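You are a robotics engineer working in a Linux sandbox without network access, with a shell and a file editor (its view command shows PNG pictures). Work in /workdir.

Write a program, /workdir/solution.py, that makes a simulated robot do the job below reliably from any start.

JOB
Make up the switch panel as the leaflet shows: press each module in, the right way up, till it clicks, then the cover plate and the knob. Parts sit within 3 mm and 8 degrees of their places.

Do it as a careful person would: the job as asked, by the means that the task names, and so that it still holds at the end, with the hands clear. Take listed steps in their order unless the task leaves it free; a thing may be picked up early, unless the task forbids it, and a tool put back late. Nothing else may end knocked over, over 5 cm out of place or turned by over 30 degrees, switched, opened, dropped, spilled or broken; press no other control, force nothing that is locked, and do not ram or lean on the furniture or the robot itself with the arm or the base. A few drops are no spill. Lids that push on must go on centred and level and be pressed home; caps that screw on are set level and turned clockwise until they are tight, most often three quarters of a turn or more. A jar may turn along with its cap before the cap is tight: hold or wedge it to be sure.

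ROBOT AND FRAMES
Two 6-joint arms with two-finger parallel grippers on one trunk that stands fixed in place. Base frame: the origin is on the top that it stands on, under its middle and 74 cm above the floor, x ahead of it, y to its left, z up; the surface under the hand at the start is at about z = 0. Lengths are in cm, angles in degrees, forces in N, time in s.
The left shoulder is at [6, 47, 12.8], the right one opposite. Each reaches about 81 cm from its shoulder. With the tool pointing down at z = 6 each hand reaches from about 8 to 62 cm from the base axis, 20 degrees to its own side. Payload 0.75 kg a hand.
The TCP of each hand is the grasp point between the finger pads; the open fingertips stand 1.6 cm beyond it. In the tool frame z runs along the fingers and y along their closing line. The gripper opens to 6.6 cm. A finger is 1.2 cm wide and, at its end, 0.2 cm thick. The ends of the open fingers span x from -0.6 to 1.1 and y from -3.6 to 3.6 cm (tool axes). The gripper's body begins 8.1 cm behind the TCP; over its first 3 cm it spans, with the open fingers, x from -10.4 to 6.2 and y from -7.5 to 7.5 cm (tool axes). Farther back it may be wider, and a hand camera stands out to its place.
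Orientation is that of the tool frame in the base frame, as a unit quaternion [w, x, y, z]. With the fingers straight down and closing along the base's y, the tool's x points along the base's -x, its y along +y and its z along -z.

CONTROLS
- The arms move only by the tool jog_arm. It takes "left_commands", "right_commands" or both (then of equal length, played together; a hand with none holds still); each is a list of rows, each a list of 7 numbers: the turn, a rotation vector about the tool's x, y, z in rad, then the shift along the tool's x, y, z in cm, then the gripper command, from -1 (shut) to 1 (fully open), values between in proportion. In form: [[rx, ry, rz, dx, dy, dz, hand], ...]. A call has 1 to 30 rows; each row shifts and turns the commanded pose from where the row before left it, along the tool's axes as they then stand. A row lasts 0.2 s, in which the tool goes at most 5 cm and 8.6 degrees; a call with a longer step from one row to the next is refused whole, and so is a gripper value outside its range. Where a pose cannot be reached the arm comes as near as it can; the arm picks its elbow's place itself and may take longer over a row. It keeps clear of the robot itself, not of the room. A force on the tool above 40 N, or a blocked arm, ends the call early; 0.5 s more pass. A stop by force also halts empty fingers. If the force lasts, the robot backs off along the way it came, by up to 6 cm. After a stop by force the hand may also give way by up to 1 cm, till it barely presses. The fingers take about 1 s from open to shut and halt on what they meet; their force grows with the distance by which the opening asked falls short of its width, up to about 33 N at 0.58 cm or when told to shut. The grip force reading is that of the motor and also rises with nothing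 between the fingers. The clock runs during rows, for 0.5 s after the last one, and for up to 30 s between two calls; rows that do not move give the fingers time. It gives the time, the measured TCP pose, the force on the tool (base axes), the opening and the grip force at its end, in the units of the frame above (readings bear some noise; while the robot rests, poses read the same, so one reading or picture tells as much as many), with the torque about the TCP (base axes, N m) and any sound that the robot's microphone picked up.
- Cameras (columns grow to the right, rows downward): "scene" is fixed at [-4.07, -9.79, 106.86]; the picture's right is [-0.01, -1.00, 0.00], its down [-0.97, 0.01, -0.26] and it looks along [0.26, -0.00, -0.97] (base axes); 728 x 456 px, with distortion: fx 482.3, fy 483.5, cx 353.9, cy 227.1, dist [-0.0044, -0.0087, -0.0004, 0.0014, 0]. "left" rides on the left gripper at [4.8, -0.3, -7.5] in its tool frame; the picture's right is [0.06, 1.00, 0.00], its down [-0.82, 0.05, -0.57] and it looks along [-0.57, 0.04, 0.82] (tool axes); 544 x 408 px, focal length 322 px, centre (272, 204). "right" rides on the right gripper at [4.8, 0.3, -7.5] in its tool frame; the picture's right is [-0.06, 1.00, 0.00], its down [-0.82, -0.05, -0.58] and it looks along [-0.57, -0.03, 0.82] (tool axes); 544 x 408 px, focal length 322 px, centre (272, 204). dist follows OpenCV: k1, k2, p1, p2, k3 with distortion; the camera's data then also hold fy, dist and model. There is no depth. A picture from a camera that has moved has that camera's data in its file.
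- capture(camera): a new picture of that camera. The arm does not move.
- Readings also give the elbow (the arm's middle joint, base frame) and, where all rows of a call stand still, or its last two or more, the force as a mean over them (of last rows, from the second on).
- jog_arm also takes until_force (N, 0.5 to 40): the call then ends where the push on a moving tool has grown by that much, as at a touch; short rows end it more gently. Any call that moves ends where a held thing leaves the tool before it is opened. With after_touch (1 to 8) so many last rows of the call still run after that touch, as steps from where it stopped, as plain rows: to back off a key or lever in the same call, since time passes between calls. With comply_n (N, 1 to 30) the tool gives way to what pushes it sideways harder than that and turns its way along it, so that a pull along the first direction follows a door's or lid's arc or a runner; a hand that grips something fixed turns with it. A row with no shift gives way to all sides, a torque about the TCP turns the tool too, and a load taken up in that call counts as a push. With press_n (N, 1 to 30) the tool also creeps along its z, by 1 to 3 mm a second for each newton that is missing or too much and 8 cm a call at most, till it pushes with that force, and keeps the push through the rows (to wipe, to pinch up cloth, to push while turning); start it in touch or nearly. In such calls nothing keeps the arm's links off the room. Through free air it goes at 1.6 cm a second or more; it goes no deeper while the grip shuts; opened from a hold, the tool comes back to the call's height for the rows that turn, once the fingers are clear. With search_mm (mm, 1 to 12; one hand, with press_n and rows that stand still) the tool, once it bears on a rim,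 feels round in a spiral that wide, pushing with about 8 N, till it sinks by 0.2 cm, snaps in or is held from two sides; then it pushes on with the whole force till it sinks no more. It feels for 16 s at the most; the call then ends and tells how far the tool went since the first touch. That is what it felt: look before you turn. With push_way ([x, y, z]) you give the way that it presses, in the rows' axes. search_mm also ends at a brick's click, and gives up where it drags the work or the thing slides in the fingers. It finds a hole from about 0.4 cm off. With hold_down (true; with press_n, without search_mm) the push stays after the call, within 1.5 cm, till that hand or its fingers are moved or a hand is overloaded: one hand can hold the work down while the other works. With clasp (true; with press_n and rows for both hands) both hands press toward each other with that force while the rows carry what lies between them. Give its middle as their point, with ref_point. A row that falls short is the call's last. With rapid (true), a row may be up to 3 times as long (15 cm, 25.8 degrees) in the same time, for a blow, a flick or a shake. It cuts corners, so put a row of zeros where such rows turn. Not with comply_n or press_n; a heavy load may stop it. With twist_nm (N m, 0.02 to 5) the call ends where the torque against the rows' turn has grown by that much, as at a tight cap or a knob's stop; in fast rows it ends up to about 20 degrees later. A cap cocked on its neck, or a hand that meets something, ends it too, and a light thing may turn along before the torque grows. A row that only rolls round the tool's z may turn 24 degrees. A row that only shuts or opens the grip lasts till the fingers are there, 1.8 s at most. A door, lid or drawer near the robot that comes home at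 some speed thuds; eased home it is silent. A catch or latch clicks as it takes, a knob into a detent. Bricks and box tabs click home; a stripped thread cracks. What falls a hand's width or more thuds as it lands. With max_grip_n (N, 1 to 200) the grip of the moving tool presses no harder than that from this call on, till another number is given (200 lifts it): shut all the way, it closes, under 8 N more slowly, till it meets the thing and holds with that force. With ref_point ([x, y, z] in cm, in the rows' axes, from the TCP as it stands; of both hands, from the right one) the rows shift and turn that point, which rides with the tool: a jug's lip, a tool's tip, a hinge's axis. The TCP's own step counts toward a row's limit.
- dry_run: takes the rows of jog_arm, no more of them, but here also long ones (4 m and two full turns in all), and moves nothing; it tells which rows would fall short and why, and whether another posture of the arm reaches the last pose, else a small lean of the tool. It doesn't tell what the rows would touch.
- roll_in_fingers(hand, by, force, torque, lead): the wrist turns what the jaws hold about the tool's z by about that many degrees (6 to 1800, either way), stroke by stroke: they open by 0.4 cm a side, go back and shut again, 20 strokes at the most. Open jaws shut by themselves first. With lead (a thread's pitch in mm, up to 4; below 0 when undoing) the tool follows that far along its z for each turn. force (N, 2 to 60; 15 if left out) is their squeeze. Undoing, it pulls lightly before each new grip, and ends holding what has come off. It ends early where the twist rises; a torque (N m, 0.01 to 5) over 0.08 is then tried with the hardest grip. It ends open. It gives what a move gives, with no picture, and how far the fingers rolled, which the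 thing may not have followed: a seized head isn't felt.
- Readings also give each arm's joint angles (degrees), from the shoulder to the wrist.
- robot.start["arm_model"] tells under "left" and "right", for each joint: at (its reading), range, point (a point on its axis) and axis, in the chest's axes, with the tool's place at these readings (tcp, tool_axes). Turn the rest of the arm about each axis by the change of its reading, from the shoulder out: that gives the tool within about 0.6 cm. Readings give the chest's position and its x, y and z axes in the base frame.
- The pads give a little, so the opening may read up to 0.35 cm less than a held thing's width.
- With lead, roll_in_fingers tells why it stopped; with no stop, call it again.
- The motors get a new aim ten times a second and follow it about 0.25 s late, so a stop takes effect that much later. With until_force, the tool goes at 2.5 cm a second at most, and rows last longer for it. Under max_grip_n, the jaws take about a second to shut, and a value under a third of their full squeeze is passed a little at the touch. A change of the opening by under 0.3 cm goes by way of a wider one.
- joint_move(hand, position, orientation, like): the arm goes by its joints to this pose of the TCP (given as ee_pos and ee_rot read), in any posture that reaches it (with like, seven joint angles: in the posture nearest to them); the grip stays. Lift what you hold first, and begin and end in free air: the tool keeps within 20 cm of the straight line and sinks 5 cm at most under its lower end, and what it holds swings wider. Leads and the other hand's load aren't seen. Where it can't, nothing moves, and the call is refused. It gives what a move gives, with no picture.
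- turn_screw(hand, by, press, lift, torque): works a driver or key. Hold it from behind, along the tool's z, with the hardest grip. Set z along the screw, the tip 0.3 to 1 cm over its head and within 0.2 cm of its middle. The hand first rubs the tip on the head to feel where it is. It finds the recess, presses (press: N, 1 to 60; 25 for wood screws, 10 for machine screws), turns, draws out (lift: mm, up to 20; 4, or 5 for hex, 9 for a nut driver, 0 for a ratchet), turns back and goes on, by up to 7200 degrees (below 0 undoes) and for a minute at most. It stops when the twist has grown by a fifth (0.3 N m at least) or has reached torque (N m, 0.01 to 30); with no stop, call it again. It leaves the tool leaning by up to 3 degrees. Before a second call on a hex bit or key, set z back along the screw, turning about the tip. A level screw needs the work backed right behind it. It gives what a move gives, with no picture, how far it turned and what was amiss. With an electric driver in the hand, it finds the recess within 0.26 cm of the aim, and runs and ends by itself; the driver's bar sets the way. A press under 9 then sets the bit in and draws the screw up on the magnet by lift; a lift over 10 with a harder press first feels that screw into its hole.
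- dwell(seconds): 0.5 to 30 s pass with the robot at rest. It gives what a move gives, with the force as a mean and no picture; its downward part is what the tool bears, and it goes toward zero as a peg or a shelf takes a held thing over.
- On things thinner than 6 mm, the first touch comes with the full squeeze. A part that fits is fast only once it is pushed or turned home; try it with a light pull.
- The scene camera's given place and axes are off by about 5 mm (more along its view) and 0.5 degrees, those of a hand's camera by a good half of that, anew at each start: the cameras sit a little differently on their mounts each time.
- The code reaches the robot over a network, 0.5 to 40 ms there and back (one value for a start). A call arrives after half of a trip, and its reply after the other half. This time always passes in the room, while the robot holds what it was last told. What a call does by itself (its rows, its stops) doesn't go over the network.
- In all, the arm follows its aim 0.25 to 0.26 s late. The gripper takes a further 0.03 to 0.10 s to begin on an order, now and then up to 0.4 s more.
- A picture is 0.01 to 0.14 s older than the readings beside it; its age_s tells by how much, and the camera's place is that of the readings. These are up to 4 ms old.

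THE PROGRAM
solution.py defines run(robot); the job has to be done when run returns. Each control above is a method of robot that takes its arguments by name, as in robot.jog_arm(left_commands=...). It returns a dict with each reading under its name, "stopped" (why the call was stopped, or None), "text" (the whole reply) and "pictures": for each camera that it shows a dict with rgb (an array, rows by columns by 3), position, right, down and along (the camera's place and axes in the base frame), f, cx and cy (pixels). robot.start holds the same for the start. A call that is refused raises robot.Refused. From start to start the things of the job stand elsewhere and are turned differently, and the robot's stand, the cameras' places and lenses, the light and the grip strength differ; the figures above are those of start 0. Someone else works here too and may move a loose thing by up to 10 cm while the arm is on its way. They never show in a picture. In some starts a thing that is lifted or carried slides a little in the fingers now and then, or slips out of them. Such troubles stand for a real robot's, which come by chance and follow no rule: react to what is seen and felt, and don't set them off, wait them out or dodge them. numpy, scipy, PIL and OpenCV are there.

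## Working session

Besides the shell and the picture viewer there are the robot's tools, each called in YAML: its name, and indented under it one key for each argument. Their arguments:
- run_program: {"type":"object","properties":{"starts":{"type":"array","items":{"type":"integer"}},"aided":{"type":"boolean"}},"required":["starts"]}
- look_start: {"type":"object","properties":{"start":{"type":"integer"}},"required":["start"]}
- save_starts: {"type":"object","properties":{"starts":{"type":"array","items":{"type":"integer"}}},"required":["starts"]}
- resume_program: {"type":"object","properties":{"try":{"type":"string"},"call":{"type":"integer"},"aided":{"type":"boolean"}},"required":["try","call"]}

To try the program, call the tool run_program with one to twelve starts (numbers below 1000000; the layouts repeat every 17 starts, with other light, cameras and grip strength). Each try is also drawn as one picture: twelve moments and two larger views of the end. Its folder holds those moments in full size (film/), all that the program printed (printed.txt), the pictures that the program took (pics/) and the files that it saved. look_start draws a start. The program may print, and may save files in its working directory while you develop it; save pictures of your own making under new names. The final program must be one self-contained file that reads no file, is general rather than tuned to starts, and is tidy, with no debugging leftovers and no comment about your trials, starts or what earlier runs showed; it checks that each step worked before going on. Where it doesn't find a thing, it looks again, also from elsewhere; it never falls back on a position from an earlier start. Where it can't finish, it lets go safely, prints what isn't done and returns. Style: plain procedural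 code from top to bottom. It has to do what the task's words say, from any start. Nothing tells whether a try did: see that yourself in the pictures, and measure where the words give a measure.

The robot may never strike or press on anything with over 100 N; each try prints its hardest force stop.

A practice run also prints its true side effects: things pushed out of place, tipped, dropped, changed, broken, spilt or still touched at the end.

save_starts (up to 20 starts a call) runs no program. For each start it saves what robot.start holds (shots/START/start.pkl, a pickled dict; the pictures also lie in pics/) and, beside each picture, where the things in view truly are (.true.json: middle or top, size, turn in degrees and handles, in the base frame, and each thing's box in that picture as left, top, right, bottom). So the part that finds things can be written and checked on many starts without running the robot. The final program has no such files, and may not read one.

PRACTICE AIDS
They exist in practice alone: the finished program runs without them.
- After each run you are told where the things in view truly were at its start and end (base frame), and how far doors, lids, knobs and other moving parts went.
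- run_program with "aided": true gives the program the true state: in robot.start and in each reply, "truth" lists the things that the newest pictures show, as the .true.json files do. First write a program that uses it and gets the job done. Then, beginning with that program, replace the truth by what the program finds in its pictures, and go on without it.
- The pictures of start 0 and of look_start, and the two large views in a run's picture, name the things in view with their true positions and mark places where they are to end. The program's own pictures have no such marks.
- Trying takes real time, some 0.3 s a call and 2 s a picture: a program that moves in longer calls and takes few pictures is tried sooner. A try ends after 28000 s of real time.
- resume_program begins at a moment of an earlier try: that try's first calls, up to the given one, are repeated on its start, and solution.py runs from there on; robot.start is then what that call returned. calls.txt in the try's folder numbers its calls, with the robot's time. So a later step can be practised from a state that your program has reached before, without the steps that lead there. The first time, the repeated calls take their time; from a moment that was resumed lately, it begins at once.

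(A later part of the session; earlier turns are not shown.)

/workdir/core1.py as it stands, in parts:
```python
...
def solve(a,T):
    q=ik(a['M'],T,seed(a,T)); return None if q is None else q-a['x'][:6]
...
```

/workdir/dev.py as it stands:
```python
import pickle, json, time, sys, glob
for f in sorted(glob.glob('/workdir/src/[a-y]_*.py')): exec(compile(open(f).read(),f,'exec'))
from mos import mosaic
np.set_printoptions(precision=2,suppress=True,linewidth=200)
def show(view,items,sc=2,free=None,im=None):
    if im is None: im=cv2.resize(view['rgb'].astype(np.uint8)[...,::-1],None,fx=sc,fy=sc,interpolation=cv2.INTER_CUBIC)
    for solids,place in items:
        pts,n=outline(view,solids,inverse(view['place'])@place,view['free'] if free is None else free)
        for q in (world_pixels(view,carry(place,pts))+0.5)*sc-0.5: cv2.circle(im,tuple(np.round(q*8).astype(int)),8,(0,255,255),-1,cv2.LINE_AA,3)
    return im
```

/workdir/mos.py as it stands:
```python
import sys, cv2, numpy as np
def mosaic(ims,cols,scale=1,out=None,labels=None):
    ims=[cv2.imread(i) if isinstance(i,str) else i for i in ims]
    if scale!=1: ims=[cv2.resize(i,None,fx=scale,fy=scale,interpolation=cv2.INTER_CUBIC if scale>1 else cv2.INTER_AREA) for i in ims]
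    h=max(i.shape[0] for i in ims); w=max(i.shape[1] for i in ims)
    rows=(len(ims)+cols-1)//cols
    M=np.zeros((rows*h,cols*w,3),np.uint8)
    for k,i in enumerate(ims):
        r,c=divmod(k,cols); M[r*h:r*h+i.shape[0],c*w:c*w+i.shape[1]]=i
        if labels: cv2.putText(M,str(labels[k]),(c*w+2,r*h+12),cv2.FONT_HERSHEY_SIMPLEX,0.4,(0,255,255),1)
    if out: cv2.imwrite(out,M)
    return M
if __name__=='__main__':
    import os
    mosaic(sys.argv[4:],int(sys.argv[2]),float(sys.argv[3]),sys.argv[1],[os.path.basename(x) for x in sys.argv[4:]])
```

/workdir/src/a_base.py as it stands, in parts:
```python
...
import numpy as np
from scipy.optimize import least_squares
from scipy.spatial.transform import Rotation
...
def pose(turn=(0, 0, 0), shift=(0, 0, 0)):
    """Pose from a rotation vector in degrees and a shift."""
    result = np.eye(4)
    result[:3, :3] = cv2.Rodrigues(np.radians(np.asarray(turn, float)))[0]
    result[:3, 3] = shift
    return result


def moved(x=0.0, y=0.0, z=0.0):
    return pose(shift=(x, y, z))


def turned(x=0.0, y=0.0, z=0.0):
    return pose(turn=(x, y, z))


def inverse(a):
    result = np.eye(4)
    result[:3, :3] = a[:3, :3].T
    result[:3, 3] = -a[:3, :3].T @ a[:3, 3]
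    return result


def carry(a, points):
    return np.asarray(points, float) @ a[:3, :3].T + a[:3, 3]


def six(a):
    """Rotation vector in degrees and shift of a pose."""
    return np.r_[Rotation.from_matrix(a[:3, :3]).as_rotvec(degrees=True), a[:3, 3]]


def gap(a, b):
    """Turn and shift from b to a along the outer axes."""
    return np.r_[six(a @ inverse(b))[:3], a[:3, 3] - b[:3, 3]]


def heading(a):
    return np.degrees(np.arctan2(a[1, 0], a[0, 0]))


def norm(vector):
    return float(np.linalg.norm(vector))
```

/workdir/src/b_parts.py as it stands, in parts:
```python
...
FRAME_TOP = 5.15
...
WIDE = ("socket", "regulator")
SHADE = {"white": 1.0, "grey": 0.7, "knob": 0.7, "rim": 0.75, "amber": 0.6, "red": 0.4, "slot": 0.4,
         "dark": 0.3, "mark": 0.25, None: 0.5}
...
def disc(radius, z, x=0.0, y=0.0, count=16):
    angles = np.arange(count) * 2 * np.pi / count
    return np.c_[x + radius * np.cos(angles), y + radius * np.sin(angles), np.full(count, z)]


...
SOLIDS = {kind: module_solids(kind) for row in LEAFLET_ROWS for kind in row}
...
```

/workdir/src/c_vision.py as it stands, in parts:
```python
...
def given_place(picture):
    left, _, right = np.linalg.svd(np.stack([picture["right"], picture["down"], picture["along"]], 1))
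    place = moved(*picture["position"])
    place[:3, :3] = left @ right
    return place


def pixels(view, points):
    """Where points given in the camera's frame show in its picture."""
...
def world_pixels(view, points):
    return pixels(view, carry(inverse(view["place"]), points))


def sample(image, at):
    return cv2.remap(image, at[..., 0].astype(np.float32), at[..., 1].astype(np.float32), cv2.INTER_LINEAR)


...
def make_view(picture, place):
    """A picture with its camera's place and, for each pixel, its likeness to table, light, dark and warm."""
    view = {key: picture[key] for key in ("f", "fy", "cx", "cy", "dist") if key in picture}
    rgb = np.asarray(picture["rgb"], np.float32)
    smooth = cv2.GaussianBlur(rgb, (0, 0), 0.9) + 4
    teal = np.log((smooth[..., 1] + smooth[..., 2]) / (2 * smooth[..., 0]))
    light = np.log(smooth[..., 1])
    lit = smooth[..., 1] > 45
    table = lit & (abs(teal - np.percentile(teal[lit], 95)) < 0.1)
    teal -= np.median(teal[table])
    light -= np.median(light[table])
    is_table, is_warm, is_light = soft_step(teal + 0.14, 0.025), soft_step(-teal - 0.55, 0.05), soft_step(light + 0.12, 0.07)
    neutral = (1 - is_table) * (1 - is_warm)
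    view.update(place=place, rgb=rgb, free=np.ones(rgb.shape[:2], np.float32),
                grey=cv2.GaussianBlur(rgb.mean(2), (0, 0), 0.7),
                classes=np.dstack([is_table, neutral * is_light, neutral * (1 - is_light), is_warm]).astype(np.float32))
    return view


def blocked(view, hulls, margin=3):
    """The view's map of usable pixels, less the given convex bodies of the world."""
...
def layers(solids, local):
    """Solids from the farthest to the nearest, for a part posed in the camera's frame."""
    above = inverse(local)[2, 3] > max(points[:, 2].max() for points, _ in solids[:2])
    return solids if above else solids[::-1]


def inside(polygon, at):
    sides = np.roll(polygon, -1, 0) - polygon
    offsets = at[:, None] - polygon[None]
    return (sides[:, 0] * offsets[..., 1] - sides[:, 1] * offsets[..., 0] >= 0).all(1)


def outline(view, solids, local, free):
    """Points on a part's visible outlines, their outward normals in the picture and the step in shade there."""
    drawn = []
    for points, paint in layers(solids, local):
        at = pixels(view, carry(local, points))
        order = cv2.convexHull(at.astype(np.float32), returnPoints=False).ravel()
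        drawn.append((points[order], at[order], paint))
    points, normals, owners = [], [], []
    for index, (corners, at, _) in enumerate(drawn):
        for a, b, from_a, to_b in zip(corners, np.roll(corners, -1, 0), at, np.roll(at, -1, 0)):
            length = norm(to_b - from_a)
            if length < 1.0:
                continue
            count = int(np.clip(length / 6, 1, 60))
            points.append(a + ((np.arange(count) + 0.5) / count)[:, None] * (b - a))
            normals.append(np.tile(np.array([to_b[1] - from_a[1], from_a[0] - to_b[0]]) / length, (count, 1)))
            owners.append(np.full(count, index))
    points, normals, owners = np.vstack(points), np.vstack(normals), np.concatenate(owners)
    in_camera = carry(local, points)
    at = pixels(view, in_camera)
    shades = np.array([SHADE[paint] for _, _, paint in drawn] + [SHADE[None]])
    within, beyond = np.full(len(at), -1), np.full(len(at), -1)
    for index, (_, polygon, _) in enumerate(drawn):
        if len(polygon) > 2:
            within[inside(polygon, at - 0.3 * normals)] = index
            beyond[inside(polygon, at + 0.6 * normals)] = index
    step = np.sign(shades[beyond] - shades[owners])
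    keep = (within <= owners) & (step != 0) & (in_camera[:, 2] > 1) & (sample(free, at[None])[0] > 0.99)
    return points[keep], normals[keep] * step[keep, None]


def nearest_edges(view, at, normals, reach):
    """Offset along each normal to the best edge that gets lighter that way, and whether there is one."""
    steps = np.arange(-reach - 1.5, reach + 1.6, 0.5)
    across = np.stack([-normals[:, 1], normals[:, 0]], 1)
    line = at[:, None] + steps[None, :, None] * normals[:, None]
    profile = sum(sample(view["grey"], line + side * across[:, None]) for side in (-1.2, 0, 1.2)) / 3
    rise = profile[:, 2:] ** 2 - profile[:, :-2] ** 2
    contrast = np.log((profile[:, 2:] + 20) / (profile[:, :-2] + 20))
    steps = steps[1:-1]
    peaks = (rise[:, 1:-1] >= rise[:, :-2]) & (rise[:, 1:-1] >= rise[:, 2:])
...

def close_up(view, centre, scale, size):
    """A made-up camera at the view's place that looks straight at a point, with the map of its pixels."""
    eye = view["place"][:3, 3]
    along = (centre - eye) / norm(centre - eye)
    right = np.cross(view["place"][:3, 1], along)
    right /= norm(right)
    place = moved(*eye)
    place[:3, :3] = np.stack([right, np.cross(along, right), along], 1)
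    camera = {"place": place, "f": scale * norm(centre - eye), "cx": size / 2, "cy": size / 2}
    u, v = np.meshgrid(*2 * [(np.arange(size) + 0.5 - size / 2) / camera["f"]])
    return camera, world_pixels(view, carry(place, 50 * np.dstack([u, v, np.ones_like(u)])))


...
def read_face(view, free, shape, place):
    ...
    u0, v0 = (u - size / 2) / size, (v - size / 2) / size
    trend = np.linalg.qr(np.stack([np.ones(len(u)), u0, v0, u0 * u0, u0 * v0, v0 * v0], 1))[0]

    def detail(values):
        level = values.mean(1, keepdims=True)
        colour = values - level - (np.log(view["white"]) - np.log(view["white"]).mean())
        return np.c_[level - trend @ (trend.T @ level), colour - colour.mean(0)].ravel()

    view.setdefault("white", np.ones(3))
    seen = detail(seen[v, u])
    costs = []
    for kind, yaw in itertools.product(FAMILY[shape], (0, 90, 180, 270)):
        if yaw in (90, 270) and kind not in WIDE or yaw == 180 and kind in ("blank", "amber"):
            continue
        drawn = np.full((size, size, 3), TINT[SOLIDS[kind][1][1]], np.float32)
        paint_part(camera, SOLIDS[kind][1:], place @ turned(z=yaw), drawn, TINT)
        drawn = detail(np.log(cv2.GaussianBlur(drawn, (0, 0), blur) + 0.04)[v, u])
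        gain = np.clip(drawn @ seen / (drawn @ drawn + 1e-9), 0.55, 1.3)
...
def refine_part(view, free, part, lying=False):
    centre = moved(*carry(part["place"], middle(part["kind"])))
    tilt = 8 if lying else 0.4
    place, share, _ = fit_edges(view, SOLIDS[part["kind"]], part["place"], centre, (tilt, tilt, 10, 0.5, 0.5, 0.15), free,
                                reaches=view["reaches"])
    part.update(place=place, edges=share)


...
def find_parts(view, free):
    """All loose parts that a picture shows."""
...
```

View /workdir/v/a.png

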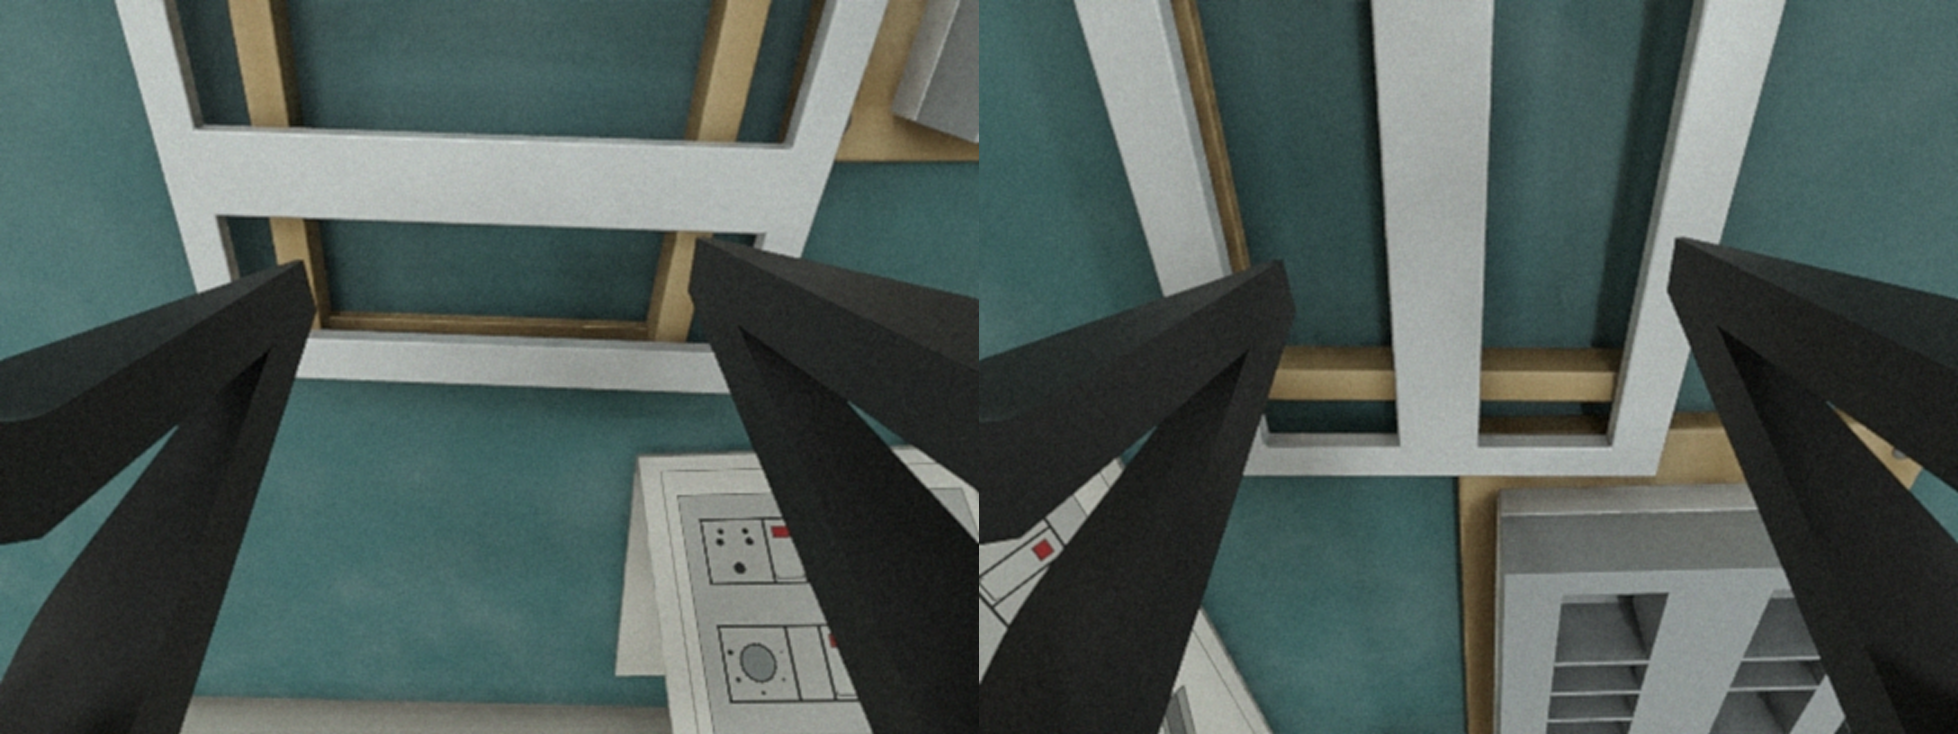

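```bash
cd /workdir && cat > src/d_arm.py <<'EOF'

# ---------------------------------------------------------------- the arms

JOINT_LOW = np.array([-100, -95, 30, -110, 12, -163])
JOINT_HIGH = np.array([150, 66, 166, 110, 120, 163])
FRICTION = np.array([0.33, 0.7, 0.5, 0.2, 0.22, 0.45])
FULL_OPENING = 6.6
TIP = np.array([0.28, 0, 1.6])


def shoulder(arm):
    return np.array([6, -47 * arm["side"], 12.8])


def links(arm, q):
    """Poses of the upper arm, the forearm and the tool at these joint angles."""
    side = arm["side"]
    upper = pose((0, 0, side * q[0]), shoulder(arm)) @ turned(y=q[1])
    fore = upper @ pose((0, q[2], 0), (6, 0, 30))
    wrist = fore @ pose((0, 0, side * q[3]), (0, 0, 30)) @ turned(y=q[4])
    return upper, fore, wrist @ pose((0, 0, side * q[5]), (0, 0, 20))


def angles(arm, tool):
    """Joint angles, elbow up, that bring the tool to a pose, or as near to it as the arm is long."""
    side, upper, offset = arm["side"], np.hypot(6, 30), np.arctan2(6, 30)
    x, y, z = carry(tool, (0, 0, -20)) - shoulder(arm)
    bend = np.arccos(np.clip((x * x + y * y + z * z - upper ** 2 - 30 ** 2) / (60 * upper), -1, 1))
    lift = np.arctan2(np.hypot(x, y), z) - np.arctan2(30 * np.sin(bend), upper + 30 * np.cos(bend))
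    swing = np.arctan2(y, x)
    wrist = (turned(z=np.degrees(swing)) @ turned(y=np.degrees(lift + bend))).T[:3, :3] @ tool[:3, :3]
    return np.degrees([side * swing, lift - offset, bend + offset, side * np.arctan2(wrist[1, 2], wrist[0, 2]),
                       np.arccos(np.clip(wrist[2, 2], -1, 1)), side * np.arctan2(wrist[2, 1], -wrist[2, 0])])


def in_range(q, margin=0.0):
    return bool(np.all((q >= JOINT_LOW + margin) & (q <= JOINT_HIGH - margin)))


def make_arm(robot, hand):
    """q holds the joint readings, aim their commands, errors the offsets of the joints and of the camera."""
    arm = {"robot": robot, "hand": hand, "side": 1 if hand == "right" else -1, "errors": np.zeros(12), "sightings": [],
           "q": np.array(robot.start["arm_model"][hand]["at"])[[0, 1, 3, 4, 5, 6]], "learned": np.zeros((2, 6)),
           "opening": FULL_OPENING, "width": robot.start[hand + "_width"], "held": None, "aim_known": False}
    arm["aim"] = arm["q"].copy()
    arm["mount"] = inverse(links(arm, arm["q"])[2]) @ given_place(robot.start["pictures"][hand])
    return arm


def true_tool(arm):
    return links(arm, arm["q"] + arm["errors"][:6])[2]


def true_camera(arm, q, errors):
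    return links(arm, q + errors[:6])[2] @ arm["mount"] @ pose(errors[6:9], errors[9:])


def take_reading(arm, reply):
    w, x, y, z = reply[arm["hand"] + "_ee_rot"]
    tool = pose(Rotation.from_quat([x, y, z, w]).as_rotvec(degrees=True), reply[arm["hand"] + "_ee_pos"])
    arm.update(q=angles(arm, tool), width=reply[arm["hand"] + "_width"], reply=reply)


def send(arm, aims, **options):
    """Command these joint angles one after the other. False if the robot stopped on the way."""
    rows, last = [], links(arm, arm["aim"])[2]
    for aim in aims:
        whole = six(inverse(last) @ links(arm, aim)[2])
        count = int(max(norm(whole[:3]) / 8.4, norm(whole[3:]) / 4.9)) + 1
        origin = last
        for share in np.arange(1, count + 1) / count:
            reached = origin @ pose(whole[:3] * share, whole[3:] * share)
            step, last = six(inverse(last) @ reached), reached
            rows.append([*np.radians(step[:3]).tolist(), *step[3:].tolist(), 2 * arm["opening"] / FULL_OPENING - 1])
    for first in range(0, len(rows), 30):
        take_reading(arm, arm["robot"].jog_arm(**{arm["hand"] + "_commands": rows[first:first + 30]}, **options))
        if arm["reply"]["stopped"]:
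            arm.update(aim=arm["q"].copy(), aim_known=False)
            return False
    arm["aim"] = np.array(aims[-1])
    return True


def lead(arm, q, way):
    """How far a command has to lie beyond the angles q, against weight and friction, for joints that move this way."""
    upper, fore, tool = links(arm, q)
    centre = carry(tool, (0, 0, -15))
    levers = [np.cross(link[:3, 1], centre - link[:3, 3])[2] for link in (upper, fore)]
    sag = np.array([0, levers[0] / 41, levers[1] / 60, 0, 0, 0])
    return sag + way * FRICTION + np.where(way > 0, arm["learned"][1], arm["learned"][0])


def reset_aim(arm):
    """Tell the robot outright where to hold the hand, so that its command is known again."""
    aim = arm["q"] + lead(arm, arm["q"], np.zeros(6))
    tool = links(arm, aim)[2]
    x, y, z, w = Rotation.from_matrix(tool[:3, :3]).as_quat().tolist()
    take_reading(arm, arm["robot"].joint_move(hand=arm["hand"], position=tool[:3, 3].tolist(), orientation=[w, x, y, z],
                                              like=np.insert(aim, 2, 0).tolist()))
    arm.update(aim=aim, aim_known=True)


def follow(arm, path, learn=0.0, **options):
    """Lead the tool through these true poses, a row for each. False if the robot stopped on the way."""
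    goal, way, aims = arm["q"], np.zeros(6), []
    for tool in path:
        step = angles(arm, tool) - arm["errors"][:6] - goal
        going = abs(step) > 0.05
        way, goal = np.where(going, np.sign(step), way), goal + step * going
        aims.append(np.where(way == 0, arm["aim"], goal + lead(arm, goal, way)))
    arm["note"] = (goal, way, arm["q"], learn)
    if not send(arm, aims + aims[-1:], **options):
        return False
    arm["learned"] += learn * np.clip(goal - arm["q"], -0.5, 0.5) * np.stack([way < 0, way > 0])
    return True


def eased(count):
    """Shares of a way for so many rows, slow at the start and slower at the end."""
    time = np.arange(1, count + 1) / count
    speed = np.minimum(np.minimum(time / 0.2, (1.05 - time) / 0.4), 1)
    return np.cumsum(speed) / speed.sum()


def glide(arm, goal, speed=1.5, learn=0.6, **options):
    """Move the tool straight to a pose, by about speed cm a row."""
    start = true_tool(arm)
    whole = six(inverse(start) @ goal)
    count = int(1.4 * max(norm(whole[3:]) / speed, norm(whole[:3]) / 5)) + 2
    return follow(arm, [start @ pose(whole[:3] * s, whole[3:] * s) for s in eased(count)], learn, **options)


def settle(arm, goal, point=TIP, tolerance=0.06):
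    """Nudge the joints till a point of the tool is where the goal pose puts it. Gives the distance left."""
    for attempt in range(6):
        tool = true_tool(arm)
        miss = norm((carry(goal, point) - carry(tool, point)) * (1, 1, 0.6))
        if attempt == 5 or miss < tolerance and norm(gap(goal, tool)[:3]) < 0.5 or not follow(arm, [goal], 0.8):
            return miss


def set_opening(arm, opening):
    arm["opening"] = float(np.clip(opening, 0, FULL_OPENING))
    send(arm, [arm["aim"]])
EOF
cat > src/e_room.py <<'EOF'

# ---------------------------------------------------------------- keeping clear of things

CARRY_HEIGHT = 13.5


def block(x, y, z):
    return np.array(list(itertools.product(x, y, z)), float)


def column(radius, low, high, x=0.0, y=0.0):
    return np.vstack([disc(radius, low, x, y, 10), disc(radius, high, x, y, 10)])


def fingers(width):
    """Both fingers as convex bodies in the tool's frame, as far back as the hand's camera sees them."""
    one = np.vstack([block((-0.2, 0.75), (0, 0.2), (1.6,)), block((-2.15, 2.7), (0.25, 2), (-5,)),
                     block((-2.15, 2.7), (0.25, 8), (-5.5,))]) + (0, width / 2, 0)
    return [one, one * (1, -1, 1)]


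GRIPPER = [block((-4, 4), (-7.5, 7.5), (-14, -8.1)), block((-10.4, -4), (-4, 4), (-14, -8.1)),
           block((4, 6.8), (-2.6, 2.6), (-12, -6.6)), column(4.5, -24, -14)]
GRIPPER_SKIN = np.vstack([block(np.linspace(low[0], high[0], 4), np.linspace(low[1], high[1], 5), (low[2], high[2]))
                          for low, high in ((body.min(0), body.max(0)) for body in GRIPPER[:3])] + GRIPPER[3:])


def part_hull(kind, place):
    return carry(place, np.vstack([points for points, _ in SOLIDS[kind]]))


def arm_hulls(arm):
    upper, fore, tool = links(arm, arm["q"] + arm["errors"][:6])
    hulls = [carry(upper, np.vstack([column(5, -5, 5), column(5, 25, 35, x=6)])), carry(fore, column(4.5, -4, 34))]
    return hulls + [carry(tool, body) for body in GRIPPER + fingers(arm["width"])]


def fixture_hulls(job):
    """The camera mast, the feet of the arms, the leaflet, and the frame on its board."""
    hulls = [column(2.8, 0, 90), column(6, 0, 3), column(4, 0, 9)]
    for y in (-47, 47):
        hulls += [column(9, 0, 3, 6, y), column(6.5, 0, 17, 6, y), block((-15, 6), (y - 6.5, y + 6.5), (0, 6))]
    hulls.append(carry(job["leaflet"], np.vstack([block((-21.5, 21.5), (-0.5, 19.8), (0,)),
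                                                  block((-21.5, 21.5), (9, 10.3), (27,))])))
    hulls.append(carry(job["frame"], block((-12.5, 12.5), (-9.9, 9.9), (-FRAME_TOP, 1.5 - FRAME_TOP))))
    return hulls + [carry(job["frame"], block((-10.4, 10.4), (-7.8, 7.8), (-FRAME_TOP, 1.3)))]


def obstacles(job, arm, but=None):
    """Faces of all convex bodies that this arm must not touch, and where each body's faces begin."""
    hulls = fixture_hulls(job) + [block((-99, 99), (-99, 99), (-9, 0))]
    hulls += [part_hull(part["kind"], part["place"]) for part in job["parts"] if part is not but]
    hulls += [hull for other in job["arms"] if other is not arm for hull in arm_hulls(other)]
    faces = [np.unique(ConvexHull(hull).equations.round(4), axis=0) for hull in hulls]
    return np.vstack(faces), np.cumsum([0] + [len(f) for f in faces[:-1]])


def distances(bodies, points):
    faces, firsts = bodies
    return np.maximum.reduceat(points @ faces[:, :3].T + faces[:, 3], firsts, axis=1).min(1)


def finger_skin(width):
    back = np.array([0, 0.8, 1.6, 2.6, 4, 6, 8])
    return np.array([(TIP[0] + x * (0.5 + 0.29 * b), side * (width / 2 + y * (0.2 + 0.27 * b)), TIP[2] - b)
                     for b in back for x in (-1, 1) for y in (0, 1) for side in (-1, 1)])


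def room_for(arm, bodies, tool, extra):
    """Least distance from any obstacle of the gripper, the forearm and some more points of the tool's frame."""
    fore = links(arm, angles(arm, tool))[1]
    return min(distances(bodies, carry(tool, GRIPPER_SKIN)).min() - 0.7, distances(bodies, carry(tool, extra)).min(),
               distances(bodies, carry(fore, block((0,), (0,), range(0, 31, 5)))).min() - 5)


def raised(tool, height):
    return moved(z=max(0.0, height - tool[2, 3])) @ tool


def sweep(arm, start, goal):
    """Poses along a move of the joints in step, kept from sinking on the way."""
    q0, q1 = angles(arm, start), angles(arm, goal)
    probes = [links(arm, q)[2] for q in np.linspace(q0, q1, 7)]
    steps = np.array([gap(b, a) for a, b in zip(probes, probes[1:])])
    rows = 6 * max(np.linalg.norm(steps[:, 3:], axis=1).max() / 4.3, np.linalg.norm(steps[:, :3], axis=1).max() / 7.8)
    return [raised(links(arm, q0 + s * (q1 - q0))[2], start[2, 3] + s * (goal[2, 3] - start[2, 3]))
            for s in eased(int(1.36 * rows) + 2)]


def drawn_in(arm, tool, radius, height):
    """The tool at the same swing and roll of the arm, but upright and at another distance and height."""
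    q = angles(arm, tool)
    swing = pose((0, 0, arm["side"] * q[0]), shoulder(arm) * (1, 1, 0))
    return swing @ pose((0, 180, 0), (radius, 0, height)) @ turned(z=arm["side"] * q[5])


def travel(job, arm, goal):
    """Bring the tool to a pose at carrying height or above, round whatever is in the way."""
    if true_tool(arm)[2, 3] < CARRY_HEIGHT - 1.5:
        glide(arm, raised(true_tool(arm), CARRY_HEIGHT), 2.5, 0.0)
    if not arm["aim_known"]:
        reset_aim(arm)
    start, bodies = true_tool(arm), obstacles(job, arm)
    extra = finger_skin(arm["width"])
    if arm["held"]:
        extra = np.vstack([extra, part_hull(arm["held"]["kind"], arm["held"]["in_hand"])])
    wanted = min(2.5, room_for(arm, bodies, start, extra), room_for(arm, bodies, goal, extra)) - 0.5
    best = (-np.inf, None)
    detours = [[drawn_in(arm, end, radius, height) for end in (start, goal)]
               for radius, height in ((36, 17), (30, 20), (24, 26))]
    for stops in [[]] + [detour[k] for detour in detours for k in (np.s_[:1], np.s_[1:], np.s_[:])]:
        legs = [sweep(arm, a, b) for a, b in zip([start] + stops, stops + [goal])]
        room = min(room_for(arm, bodies, tool, extra) for leg in legs for tool in leg)
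        best = max(best, (room, legs), key=lambda option: option[0])
        if room > wanted:
            break
    return best[0] > min(wanted, 0.5) and all(follow(arm, leg) for leg in best[1])


def park(job, arm, swing=0):
    """Draw the hand back to its own side."""
    goal = pose((0, 0, arm["side"] * swing), shoulder(arm) * (1, 1, 0)) @ pose((0, 180, 0), (25, 0, 27))
    goal = goal @ turned(z=arm["side"] * np.clip(arm["q"][5], -60, 60))
    if norm((goal - true_tool(arm))[:3, 3]) > 4:
        travel(job, arm, goal)
EOF
sed -i 's/^from scipy.optimize import least_squares/from scipy.optimize import least_squares\nfrom scipy.spatial import ConvexHull/' src/a_base.py
python3 - <<'EOF'
s=open('/workdir/src/c_vision.py').read()
a=s.index("def outline("); b=s.index("def close_up(")
new='''def outline(view, solids, local, free):
    """Points on a part's visible outlines and their normals in the picture, which point to the lighter side.

    Also tells for each point how much an edge counts that gets darker that way instead.
    """
    drawn = []
    for points, paint in layers(solids, local):
        at = pixels(view, carry(local, points))
        order = cv2.convexHull(at.astype(np.float32), returnPoints=False).ravel()
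        drawn.append((points[order], at[order], paint))
    corners, owners = np.vstack([d[0] for d in drawn]), np.repeat(range(len(drawn)), [len(d[0]) for d in drawn])
    sides = np.vstack([np.roll(d[0], -1, 0) - d[0] for d in drawn])
    spans = np.vstack([np.roll(d[1], -1, 0) - d[1] for d in drawn])
    lengths = np.linalg.norm(spans, axis=1)
    counts = np.clip(lengths / 6, 1, 60).astype(int) * (lengths >= 1)
    side = np.repeat(range(len(counts)), counts)
    shares = (np.arange(len(side)) - np.repeat(np.cumsum(counts) - counts, counts) + 0.5) / counts[side]
    points, owners = corners[side] + shares[:, None] * sides[side], owners[side]
    normals = spans[side, ::-1] * (1, -1) / lengths[side, None]
    in_camera = carry(local, points)
    at = pixels(view, in_camera)
    shades = np.array([SHADE[paint] for _, _, paint in drawn] + [SHADE[None]])
    within, beyond = np.full(len(at), -1), np.full(len(at), -1)
    for index, (_, polygon, _) in enumerate(drawn):
        if len(polygon) > 2:
            within[inside(polygon, at - 0.3 * normals)] = index
            beyond[inside(polygon, at + 0.6 * normals)] = index
    step = shades[beyond] - shades[owners]
    keep = (within <= owners) & (step != 0) & (in_camera[:, 2] > 1)
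    if len(at):
        keep &= sample(free, at[None])[0] > 0.99
    doubt = np.where(beyond >= 0, 0, np.where(abs(step) < 0.1, 1, 0.5))
    return points[keep], normals[keep] * np.sign(step[keep, None]), doubt[keep]


def nearest_edges(view, at, normals, doubt, reach):
    """Offset along each normal to the best edge nearby, and whether there is one."""
    steps = np.arange(-reach - 1.5, reach + 1.6, 0.5)
    across = np.stack([-normals[:, 1], normals[:, 0]], 1)
    line = at[:, None] + steps[None, :, None] * normals[:, None]
    profile = sum(sample(view["smooth"], line + side * across[:, None]) for side in (-1.5, 0, 1.5)) / 3
    rise = np.linalg.norm(profile[:, 2:] ** 2 - profile[:, :-2] ** 2, axis=2)
    change = np.log((profile[:, 2:] + 20) / (profile[:, :-2] + 20))
    contrast = np.sqrt(np.mean(change ** 2, 2))
    trust = np.where(change.sum(2) > 0, 1, doubt[:, None])
    steps = steps[1:-1]
    peaks = (rise[:, 1:-1] >= rise[:, :-2]) & (rise[:, 1:-1] >= rise[:, 2:])
    merit = peaks * np.sqrt(np.minimum(contrast, 0.25) * trust)[:, 1:-1] * np.exp(-0.5 * (steps[1:-1] / reach) ** 2)
    rows, best = np.arange(len(at)), merit.argmax(1) + 1
    before, peak, after = rise[rows, best - 1], rise[rows, best], rise[rows, best + 1]
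    offsets = steps[best] + 0.25 * np.clip((before - after) / np.minimum(before - 2 * peak + after, -1e-6), -1, 1)
    return offsets, (merit.max(1) > 0) & (contrast[rows, best] > 0.028)


def best_shift(view, solids, starts, free, reach):
    """Of the given poses, each slid about in the picture by up to reach pixels, the one that lies best on edges."""
    smooth = cv2.GaussianBlur(np.log(view["smooth"][..., :2].mean(2) + 20), (0, 0), 1.6)
    slope = np.dstack([cv2.Sobel(smooth, cv2.CV_32F, 1, 0), cv2.Sobel(smooth, cv2.CV_32F, 0, 1)]) / 8
    slope *= (free / (np.linalg.norm(slope, axis=2) + 0.015))[..., None]
    half = reach // 2
    slope = np.pad(slope[::2, ::2], ((half + 1, half + 1), (half + 1, half + 1), (0, 0)))
    best_score, best = -np.inf, starts[0]
    for start in starts:
        local = inverse(view["place"]) @ start
        points, normals, doubt = outline(view, solids, local, np.ones_like(free))
        score = np.zeros((2 * half + 1, 2 * half + 1))
        for (u, v), normal, weight in zip(np.round(pixels(view, carry(local, points)) / 2).astype(int) + 1, normals, doubt):
            rise = slope[v:v + 2 * half + 1, u:u + 2 * half + 1] @ normal
            score += np.maximum(rise, -weight * rise)
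        score /= np.sqrt(len(points) + 1)
        if score.max() > best_score:
            v, u = np.unravel_index(score.argmax(), score.shape)
            turn = np.degrees(np.array([(half - v) * 1.86, (u - half) * 1.8, 0]) / view["f"])
            best_score, best = score.max(), view["place"] @ pose(turn) @ local
    return best


def fit_edges(view, solids, expected, pivot, slack, free, start=None, reaches=(6, 4, 3, 2, 2)):
    """Pose of a part that lays its outlines on the picture's edges, and the share of outline that found an edge.

    The part may turn and shift from its expected pose by about slack, along the axes of the pose pivot.
    """
    to_camera, on_pivot = inverse(view["place"]) @ pivot, inverse(pivot) @ expected
    values = np.zeros(6) if start is None else six(inverse(pivot) @ start @ inverse(on_pivot))
    prior, share = np.diag(1 / np.asarray(slack, float) ** 2), 0.0

    def local(v):
        return to_camera @ pose(v[:3], v[3:]) @ on_pivot

    for reach in reaches:
        points, normals, doubt = outline(view, solids, local(values), free)
        if len(points) < 12:
            return expected, 0.0
        at = pixels(view, carry(local(values), points))
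        offsets, found = nearest_edges(view, at, normals, doubt, reach)
        targets = at + offsets[:, None] * normals
        slopes = np.stack([((pixels(view, carry(local(values + step), points)) - at) * normals).sum(1) * 1e3
                           for step in np.eye(6) * 1e-3], 1)
        for _ in range(4):
            miss = ((targets - pixels(view, carry(local(values), points))) * normals).sum(1)
            weights = found / (1 + (miss / (0.25 * reach)) ** 2) / (0.5 * reach) ** 2
            values = values + np.linalg.solve(slopes.T @ (slopes * weights[:, None]) + prior,
                                              slopes.T @ (weights * miss) - prior @ values)
        share = float(np.mean(found & (abs(miss) < 1.2)))
    return view["place"] @ local(values), share


'''
s=s[:a]+new+s[b:]
s=s.replace('grey=cv2.GaussianBlur(rgb.mean(2), (0, 0), 0.7),','smooth=cv2.GaussianBlur(rgb, (0, 0), 0.7),')
s=s.replace('place, share, _ = fit_edges','place, share = fit_edges')
s=s.replace('''        colour = values - level - (np.log(view["white"]) - np.log(view["white"]).mean())
''','''        colour = values - level
''').replace('''    view.setdefault("white", np.ones(3))
''','')
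open('/workdir/src/c_vision.py','w').write(s)
b=open('/workdir/src/b_parts.py').read().replace('"knob": 0.7, "rim"','"knob": 0.55, "rim"'); open('/workdir/src/b_parts.py','w').write(b)
d=open('/workdir/dev.py').read().replace('pts,n=outline','pts,n,_=outline'); open('/workdir/dev.py','w').write(d)
EOF
cat > t15.py <<'EOF'
exec(open('dev.py').read())
PAN=pickle.load(open('pan.pkl','rb'))
class R: pass
ims=[]; tot=[0]*5
NAME={'plain':'plain','red-l':'red','blank':'blank','fan r':'regulator','black':'charger','amber':'amber','socke':'socket','grey ':'knob'}
for i in range(17):
    r=R(); r.start=d=pickle.load(open(f'shots/{i}/start.pkl','rb')); F,C,Lf,th=PAN[i]
    job=dict(arms=[make_arm(r,h) for h in ('left','right')],frame=F,leaflet=Lf,parts=[])
    a=job['arms'][0]; assert abs(angles(a,links(a,a['q'])[2])-a['q']).max()<1e-6
    p=d['pictures']['scene']; v=make_view(p,given_place(p)); t=time.time()
    free=blocked(v,fixture_hulls(job)+arm_hulls(job['arms'][0])+arm_hulls(job['arms'][1])+[part_hull('cover',C@moved(z=-.8))],2)
    parts=find_parts(v,free); th=[x for x in th if x['name'][:5] in NAME]; msg=[]
    used=set()
    for x in th:
        k=NAME[x['name'][:5]]; q=min(parts,key=lambda q:norm(q['place'][:2,3]-x['centre'][:2])); e=norm(q['place'][:2,3]-x['centre'][:2]); tot[0]+=1
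        if e>3: msg.append(f"MISS {k}{x['centre'][:2]}"); tot[1]+=1; continue
        used.add(id(q)); dy=(heading(q['place'])-x['yaw']+180)%360-180
        if q['kind']!=k: msg.append(f"{k}->{q['kind']}({q['clear']:.2f})"); tot[2]+=1
        elif k!='knob' and abs((dy+90)%180-90 if k in('blank','amber') else dy)>15: msg.append(f"{k} yaw{dy:.0f}({q['clear']:.2f})"); tot[3]+=1
    for q in parts:
        if id(q) not in used: msg.append(f"EXTRA {q['kind']} {q['place'][:2,3].round()} m{q['match']:.2f} e{q['edges']:.2f}"); tot[4]+=1
    print(i,len(th),f'{time.time()-t:.1f}s',msg)
    im=show(v,[(SOLIDS[q['kind']][:2],q['place']) for q in parts],1); im[free<0.5]=im[free<0.5]*(1,0.7,1); ims.append(im)
print(tot); mosaic(ims[:9],3,0.9,'v/a.png'); mosaic(ims[9:],3,0.9,'v/b.png')
EOF
python3 t15.py
```

```text
0 14 2.3s ['MISS plain[24.2, 26.2]', 'MISS blank[0.8, 13.6]', 'charger yaw-178(0.04)', 'MISS knob[7.8, 22.0]', 'EXTRA charger [ 15. -41.] m0.81 e0.19']
1 14 2.1s ['MISS plain[16.1, -32.9]', 'MISS regulator[45.0, 1.0]', 'MISS knob[20.6, 34.3]', 'EXTRA charger [-13.  37.] m0.72 e0.10', 'EXTRA charger [-13.  28.] m0.68 e0.18', 'EXTRA charger [-10.   6.] m0.70 e0.15']
2 14 2.2s ['MISS plain[43.1, 30.2]', 'EXTRA regulator [66. 68.] m0.65 e0.00', 'EXTRA charger [ 15. -43.] m0.77 e0.26', 'EXTRA charger [ 11. -38.] m0.73 e0.19', 'EXTRA blank [  9. -70.] m0.52 e0.00']
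3 14 3.1s ['MISS amber[16.5, -24.9]', 'MISS red[15.5, -31.8]', 'EXTRA charger [-14.  61.] m0.69 e0.13', 'EXTRA charger [-14. -24.] m0.68 e0.12', 'EXTRA charger [11. 71.] m0.65 e0.33', 'EXTRA charger [ 44. -68.] m0.92 e0.00', 'EXTRA charger [15. 44.] m0.71 e0.00', 'EXTRA charger [10. 38.] m0.73 e0.00', 'EXTRA charger [ 3. 38.] m0.72 e0.00']
4 14 2.2s ['plain->blank(0.15)', 'EXTRA regulator [  4. -68.] m0.65 e0.64']
5 14 2.8s ['MISS plain[25.5, -31.3]', 'MISS red[16.8, -28.0]', 'MISS amber[24.5, -41.7]', 'EXTRA charger [ 45. -74.] m0.84 e0.00', 'EXTRA charger [ 28. -43.] m0.84 e0.00', 'EXTRA charger [ 41. -64.] m0.81 e0.04', 'EXTRA charger [ 14. -21.] m0.85 e0.08', 'EXTRA charger [ 23. -34.] m0.78 e0.15', 'EXTRA charger [-14. -25.] m0.76 e0.12', 'EXTRA charger [-14.  -5.] m0.78 e0.06', 'EXTRA charger [-14. -13.] m0.76 e0.03', 'EXTRA charger [-15. -35.] m0.70 e0.17', 'EXTRA charger [13. 40.] m0.78 e0.25']
6 14 3.0s ['MISS regulator[41.6, -5.0]', 'MISS socket[53.3, 7.5]', 'MISS knob[26.6, 26.7]', 'EXTRA charger [ 9. 26.] m0.78 e0.04', 'EXTRA charger [ 6. 19.] m0.77 e0.17', 'EXTRA charger [ 13. -38.] m0.86 e0.14', 'EXTRA charger [ 3. 33.] m0.69 e0.17', 'EXTRA charger [-2. 14.] m0.72 e0.14', 'EXTRA charger [  7. -36.] m0.81 e0.14', 'EXTRA charger [-6. 25.] m0.58 e0.38', 'EXTRA blank [ 33. -54.] m0.78 e0.00', 'EXTRA charger [-12. -37.] m0.52 e0.00']
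7 13 2.8s ['MISS plain[12.9, 0.8]', 'MISS plain[48.0, 16.9]', 'MISS regulator[38.4, 5.9]', 'MISS socket[37.7, 25.6]', 'EXTRA regulator [-13. -59.] m0.54 e0.29', 'EXTRA regulator [67. 62.] m0.49 e0.17', 'EXTRA charger [-13.  -8.] m0.74 e0.11', 'EXTRA charger [-12.   1.] m0.74 e0.04', 'EXTRA charger [47. 61.] m0.45 e0.08', 'EXTRA blank [ 29. -46.] m0.48 e0.00', 'EXTRA charger [ 1. 39.] m0.82 e0.00']
8 14 2.9s ['MISS plain[22.0, 8.0]', 'plain->blank(0.01)', 'MISS regulator[39.0, 9.0]', 'MISS socket[37.7, -1.3]', 'EXTRA regulator [24. 62.] m0.47 e0.00', 'EXTRA charger [11. 37.] m0.83 e0.23', 'EXTRA charger [-7. 10.] m0.76 e0.12', 'EXTRA charger [14. 41.] m0.82 e0.21', 'EXTRA charger [-4. -9.] m0.70 e0.04', 'EXTRA charger [ 16. -44.] m0.81 e0.16', 'EXTRA charger [-12. -11.] m0.61 e0.04', 'EXTRA charger [ 7. 37.] m0.78 e0.00', 'EXTRA charger [ -6. -14.] m0.54 e0.09']
9 14 1.6s ['MISS plain[11.9, 5.3]', 'red->blank(0.22)', 'MISS blank[17.9, 21.0]', 'MISS red[13.4, 13.0]', 'EXTRA charger [ 13. -39.] m0.77 e0.25']
10 14 2.2s ['MISS blank[4.8, 15.8]', 'red->blank(0.12)', 'EXTRA charger [ 16. -44.] m0.78 e0.21', 'EXTRA charger [ 16. -48.] m0.74 e0.25', 'EXTRA charger [16. 44.] m0.76 e0.38']
11 14 2.5s ['MISS plain[12.9, 21.2]', 'MISS charger[20.7, 22.8]', 'MISS red[11.7, 27.4]', 'socket->blank(0.00)', 'EXTRA regulator [-13.  59.] m0.76 e0.31', 'EXTRA charger [  2. -67.] m0.63 e0.20', 'EXTRA charger [-17.  18.] m0.66 e0.04', 'EXTRA charger [-16.  10.] m0.72 e0.33', 'EXTRA charger [-13.  37.] m0.58 e0.09', 'EXTRA knob [-12. -58.] m0.50 e0.35']
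12 14 3.6s ['EXTRA regulator [64. 70.] m0.67 e0.29', 'EXTRA charger [  5. -69.] m0.83 e0.06', 'EXTRA charger [ 32. -66.] m0.79 e0.40', 'EXTRA charger [  1. -68.] m0.79 e0.10', 'EXTRA charger [ 38. -67.] m0.74 e0.12', 'EXTRA charger [ 6. 70.] m0.89 e0.52', 'EXTRA charger [ -9. -13.] m0.72 e0.17', 'EXTRA charger [-7. -9.] m0.75 e0.17', 'EXTRA charger [  1. -37.] m0.73 e0.25', 'EXTRA charger [  7. -37.] m0.82 e0.00']
13 14 2.7s ['MISS plain[5.2, -13.5]', 'MISS charger[23.8, 24.9]', 'amber->charger(0.22)', 'MISS red[21.8, -33.8]', 'EXTRA regulator [68. 64.] m0.50 e0.25', 'EXTRA charger [ -6. -62.] m0.75 e0.16', 'EXTRA charger [ -6. -66.] m0.75 e0.07', 'EXTRA charger [ -1. -20.] m0.69 e0.25', 'EXTRA charger [ 1. 38.] m0.83 e0.22', 'EXTRA charger [ 8. 37.] m0.84 e0.23', 'EXTRA charger [24. 43.] m0.64 e0.00']
14 14 2.1s ['MISS plain[0.8, 14.1]', 'MISS blank[7.4, 21.7]', 'EXTRA charger [-8.  4.] m0.71 e0.04', 'EXTRA charger [ 11. -38.] m0.75 e0.37', 'EXTRA charger [ 15. -43.] m0.77 e0.23']
15 14 2.0s ['MISS plain[9.8, -20.3]', 'MISS red[18.6, -38.4]', 'EXTRA charger [ -4. -69.] m0.83 e0.11', 'EXTRA charger [15. 44.] m0.75 e0.23', 'EXTRA charger [ 3. 38.] m0.75 e0.00']
16 14 1.9s ['plain->knob(1.00)', 'MISS plain[21.8, -33.3]', 'MISS plain[41.4, 10.1]', 'MISS charger[42.7, 20.6]', 'MISS knob[11.7, 34.3]', 'EXTRA charger [-10.  29.] m0.77 e0.12', 'EXTRA regulator [26. 66.] m0.45 e0.00', 'EXTRA charger [-12.  20.] m0.71 e0.42']
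[237, 40, 7, 1, 87]
```

View /workdir/v/a.png

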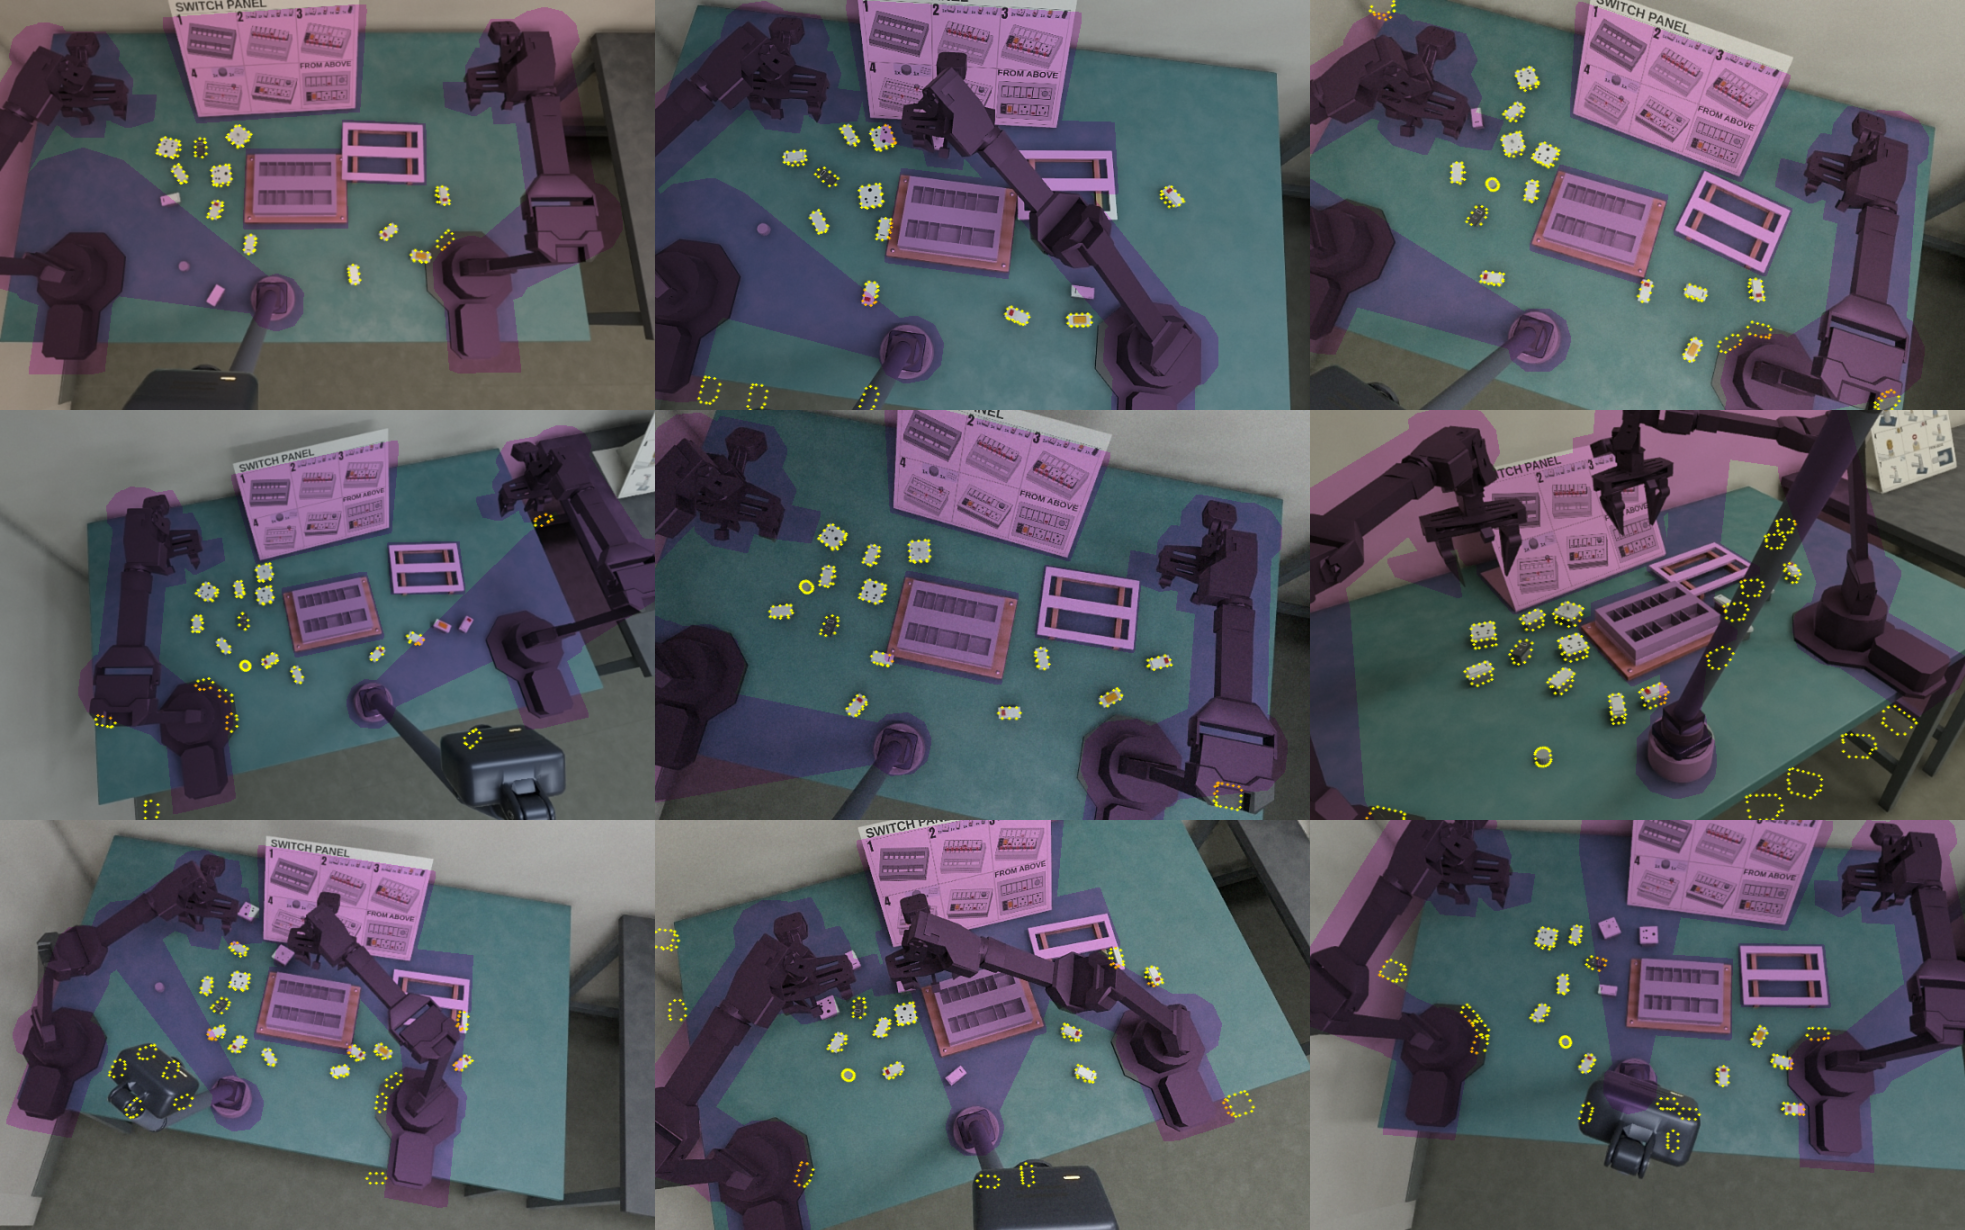

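```bash
cd /workdir && cat > t16.py <<'EOF'
exec(open('dev.py').read())
# pole centre pixels (mosaic coordinates / 0.9)
obs={0:[(260,330),(243,368)],5:[(1700-1310,690-410),(1850-1310,440-410)],3:[(400,722-410),(450,757-410)],2:[(1490-1310,362),(1400-1310,405)],1:[(890-655,372),(862-655,405)]}
for i,px in obs.items():
    p=pickle.load(open(f'shots/{i}/start.pkl','rb'))['pictures']['scene']; C=given_place(p)
    for u,v in np.array(px)/0.9:
        d=C[:3,:3]@((u-p['cx'])/p['f'],(v-p['cy'])/p['f'],1); print(i,C[:3,3],C[:3,3]-d*C[1,3]/d[1])
ims=[]
def hulls():
    H=[np.vstack([disc(2.3,8),disc(2.3,70,-17)]),column(5.6,0,3.5),column(3.5,0,10)]
    for y in (-47,47): H+=[column(10.5,0,2.2,6,y),column(6.5,0,9,6,y),block((-14.5,6),(y-5.5,y+5.5),(0,7)),column(4.5,0,16,6,y)]
    return H
for i in (0,3,5,6,8,13):
    p=pickle.load(open(f'shots/{i}/start.pkl','rb'))['pictures']['scene']; v=make_view(p,given_place(p)); im=(255*(p['rgb'][...,::-1]/255)**0.6).astype(np.uint8).copy()
    for h in hulls(): cv2.polylines(im,[cv2.convexHull(world_pixels(v,h).round().astype(np.int32))],True,(0,255,255),1)
    ims.append(im)
mosaic(ims,3,0.9,'v/a.png')
EOF
python3 t16.py
```

```text
0 [ -4.07  -9.79 106.86] [-5.66  0.   31.35]
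0 [ -4.07  -9.79 106.86] [-10.03   0.    47.24]
5 [-38.87  34.52  66.51] [-3.65  0.   18.85]
5 [-38.87  34.52  66.51] [-16.13   0.    54.47]
3 [ -6.14  15.97 109.75] [-6.26  0.   32.72]
3 [ -6.14  15.97 109.75] [-11.73  -0.    57.09]
2 [ -1.87 -19.9  109.5 ] [-5.53  0.   32.47]
2 [ -1.87 -19.9  109.5 ] [-10.38   0.    58.21]
1 [ -4.22 -13.01 113.55] [-4.68  0.   24.26]
1 [ -4.22 -13.01 113.55] [-8.81  0.   42.59]
```

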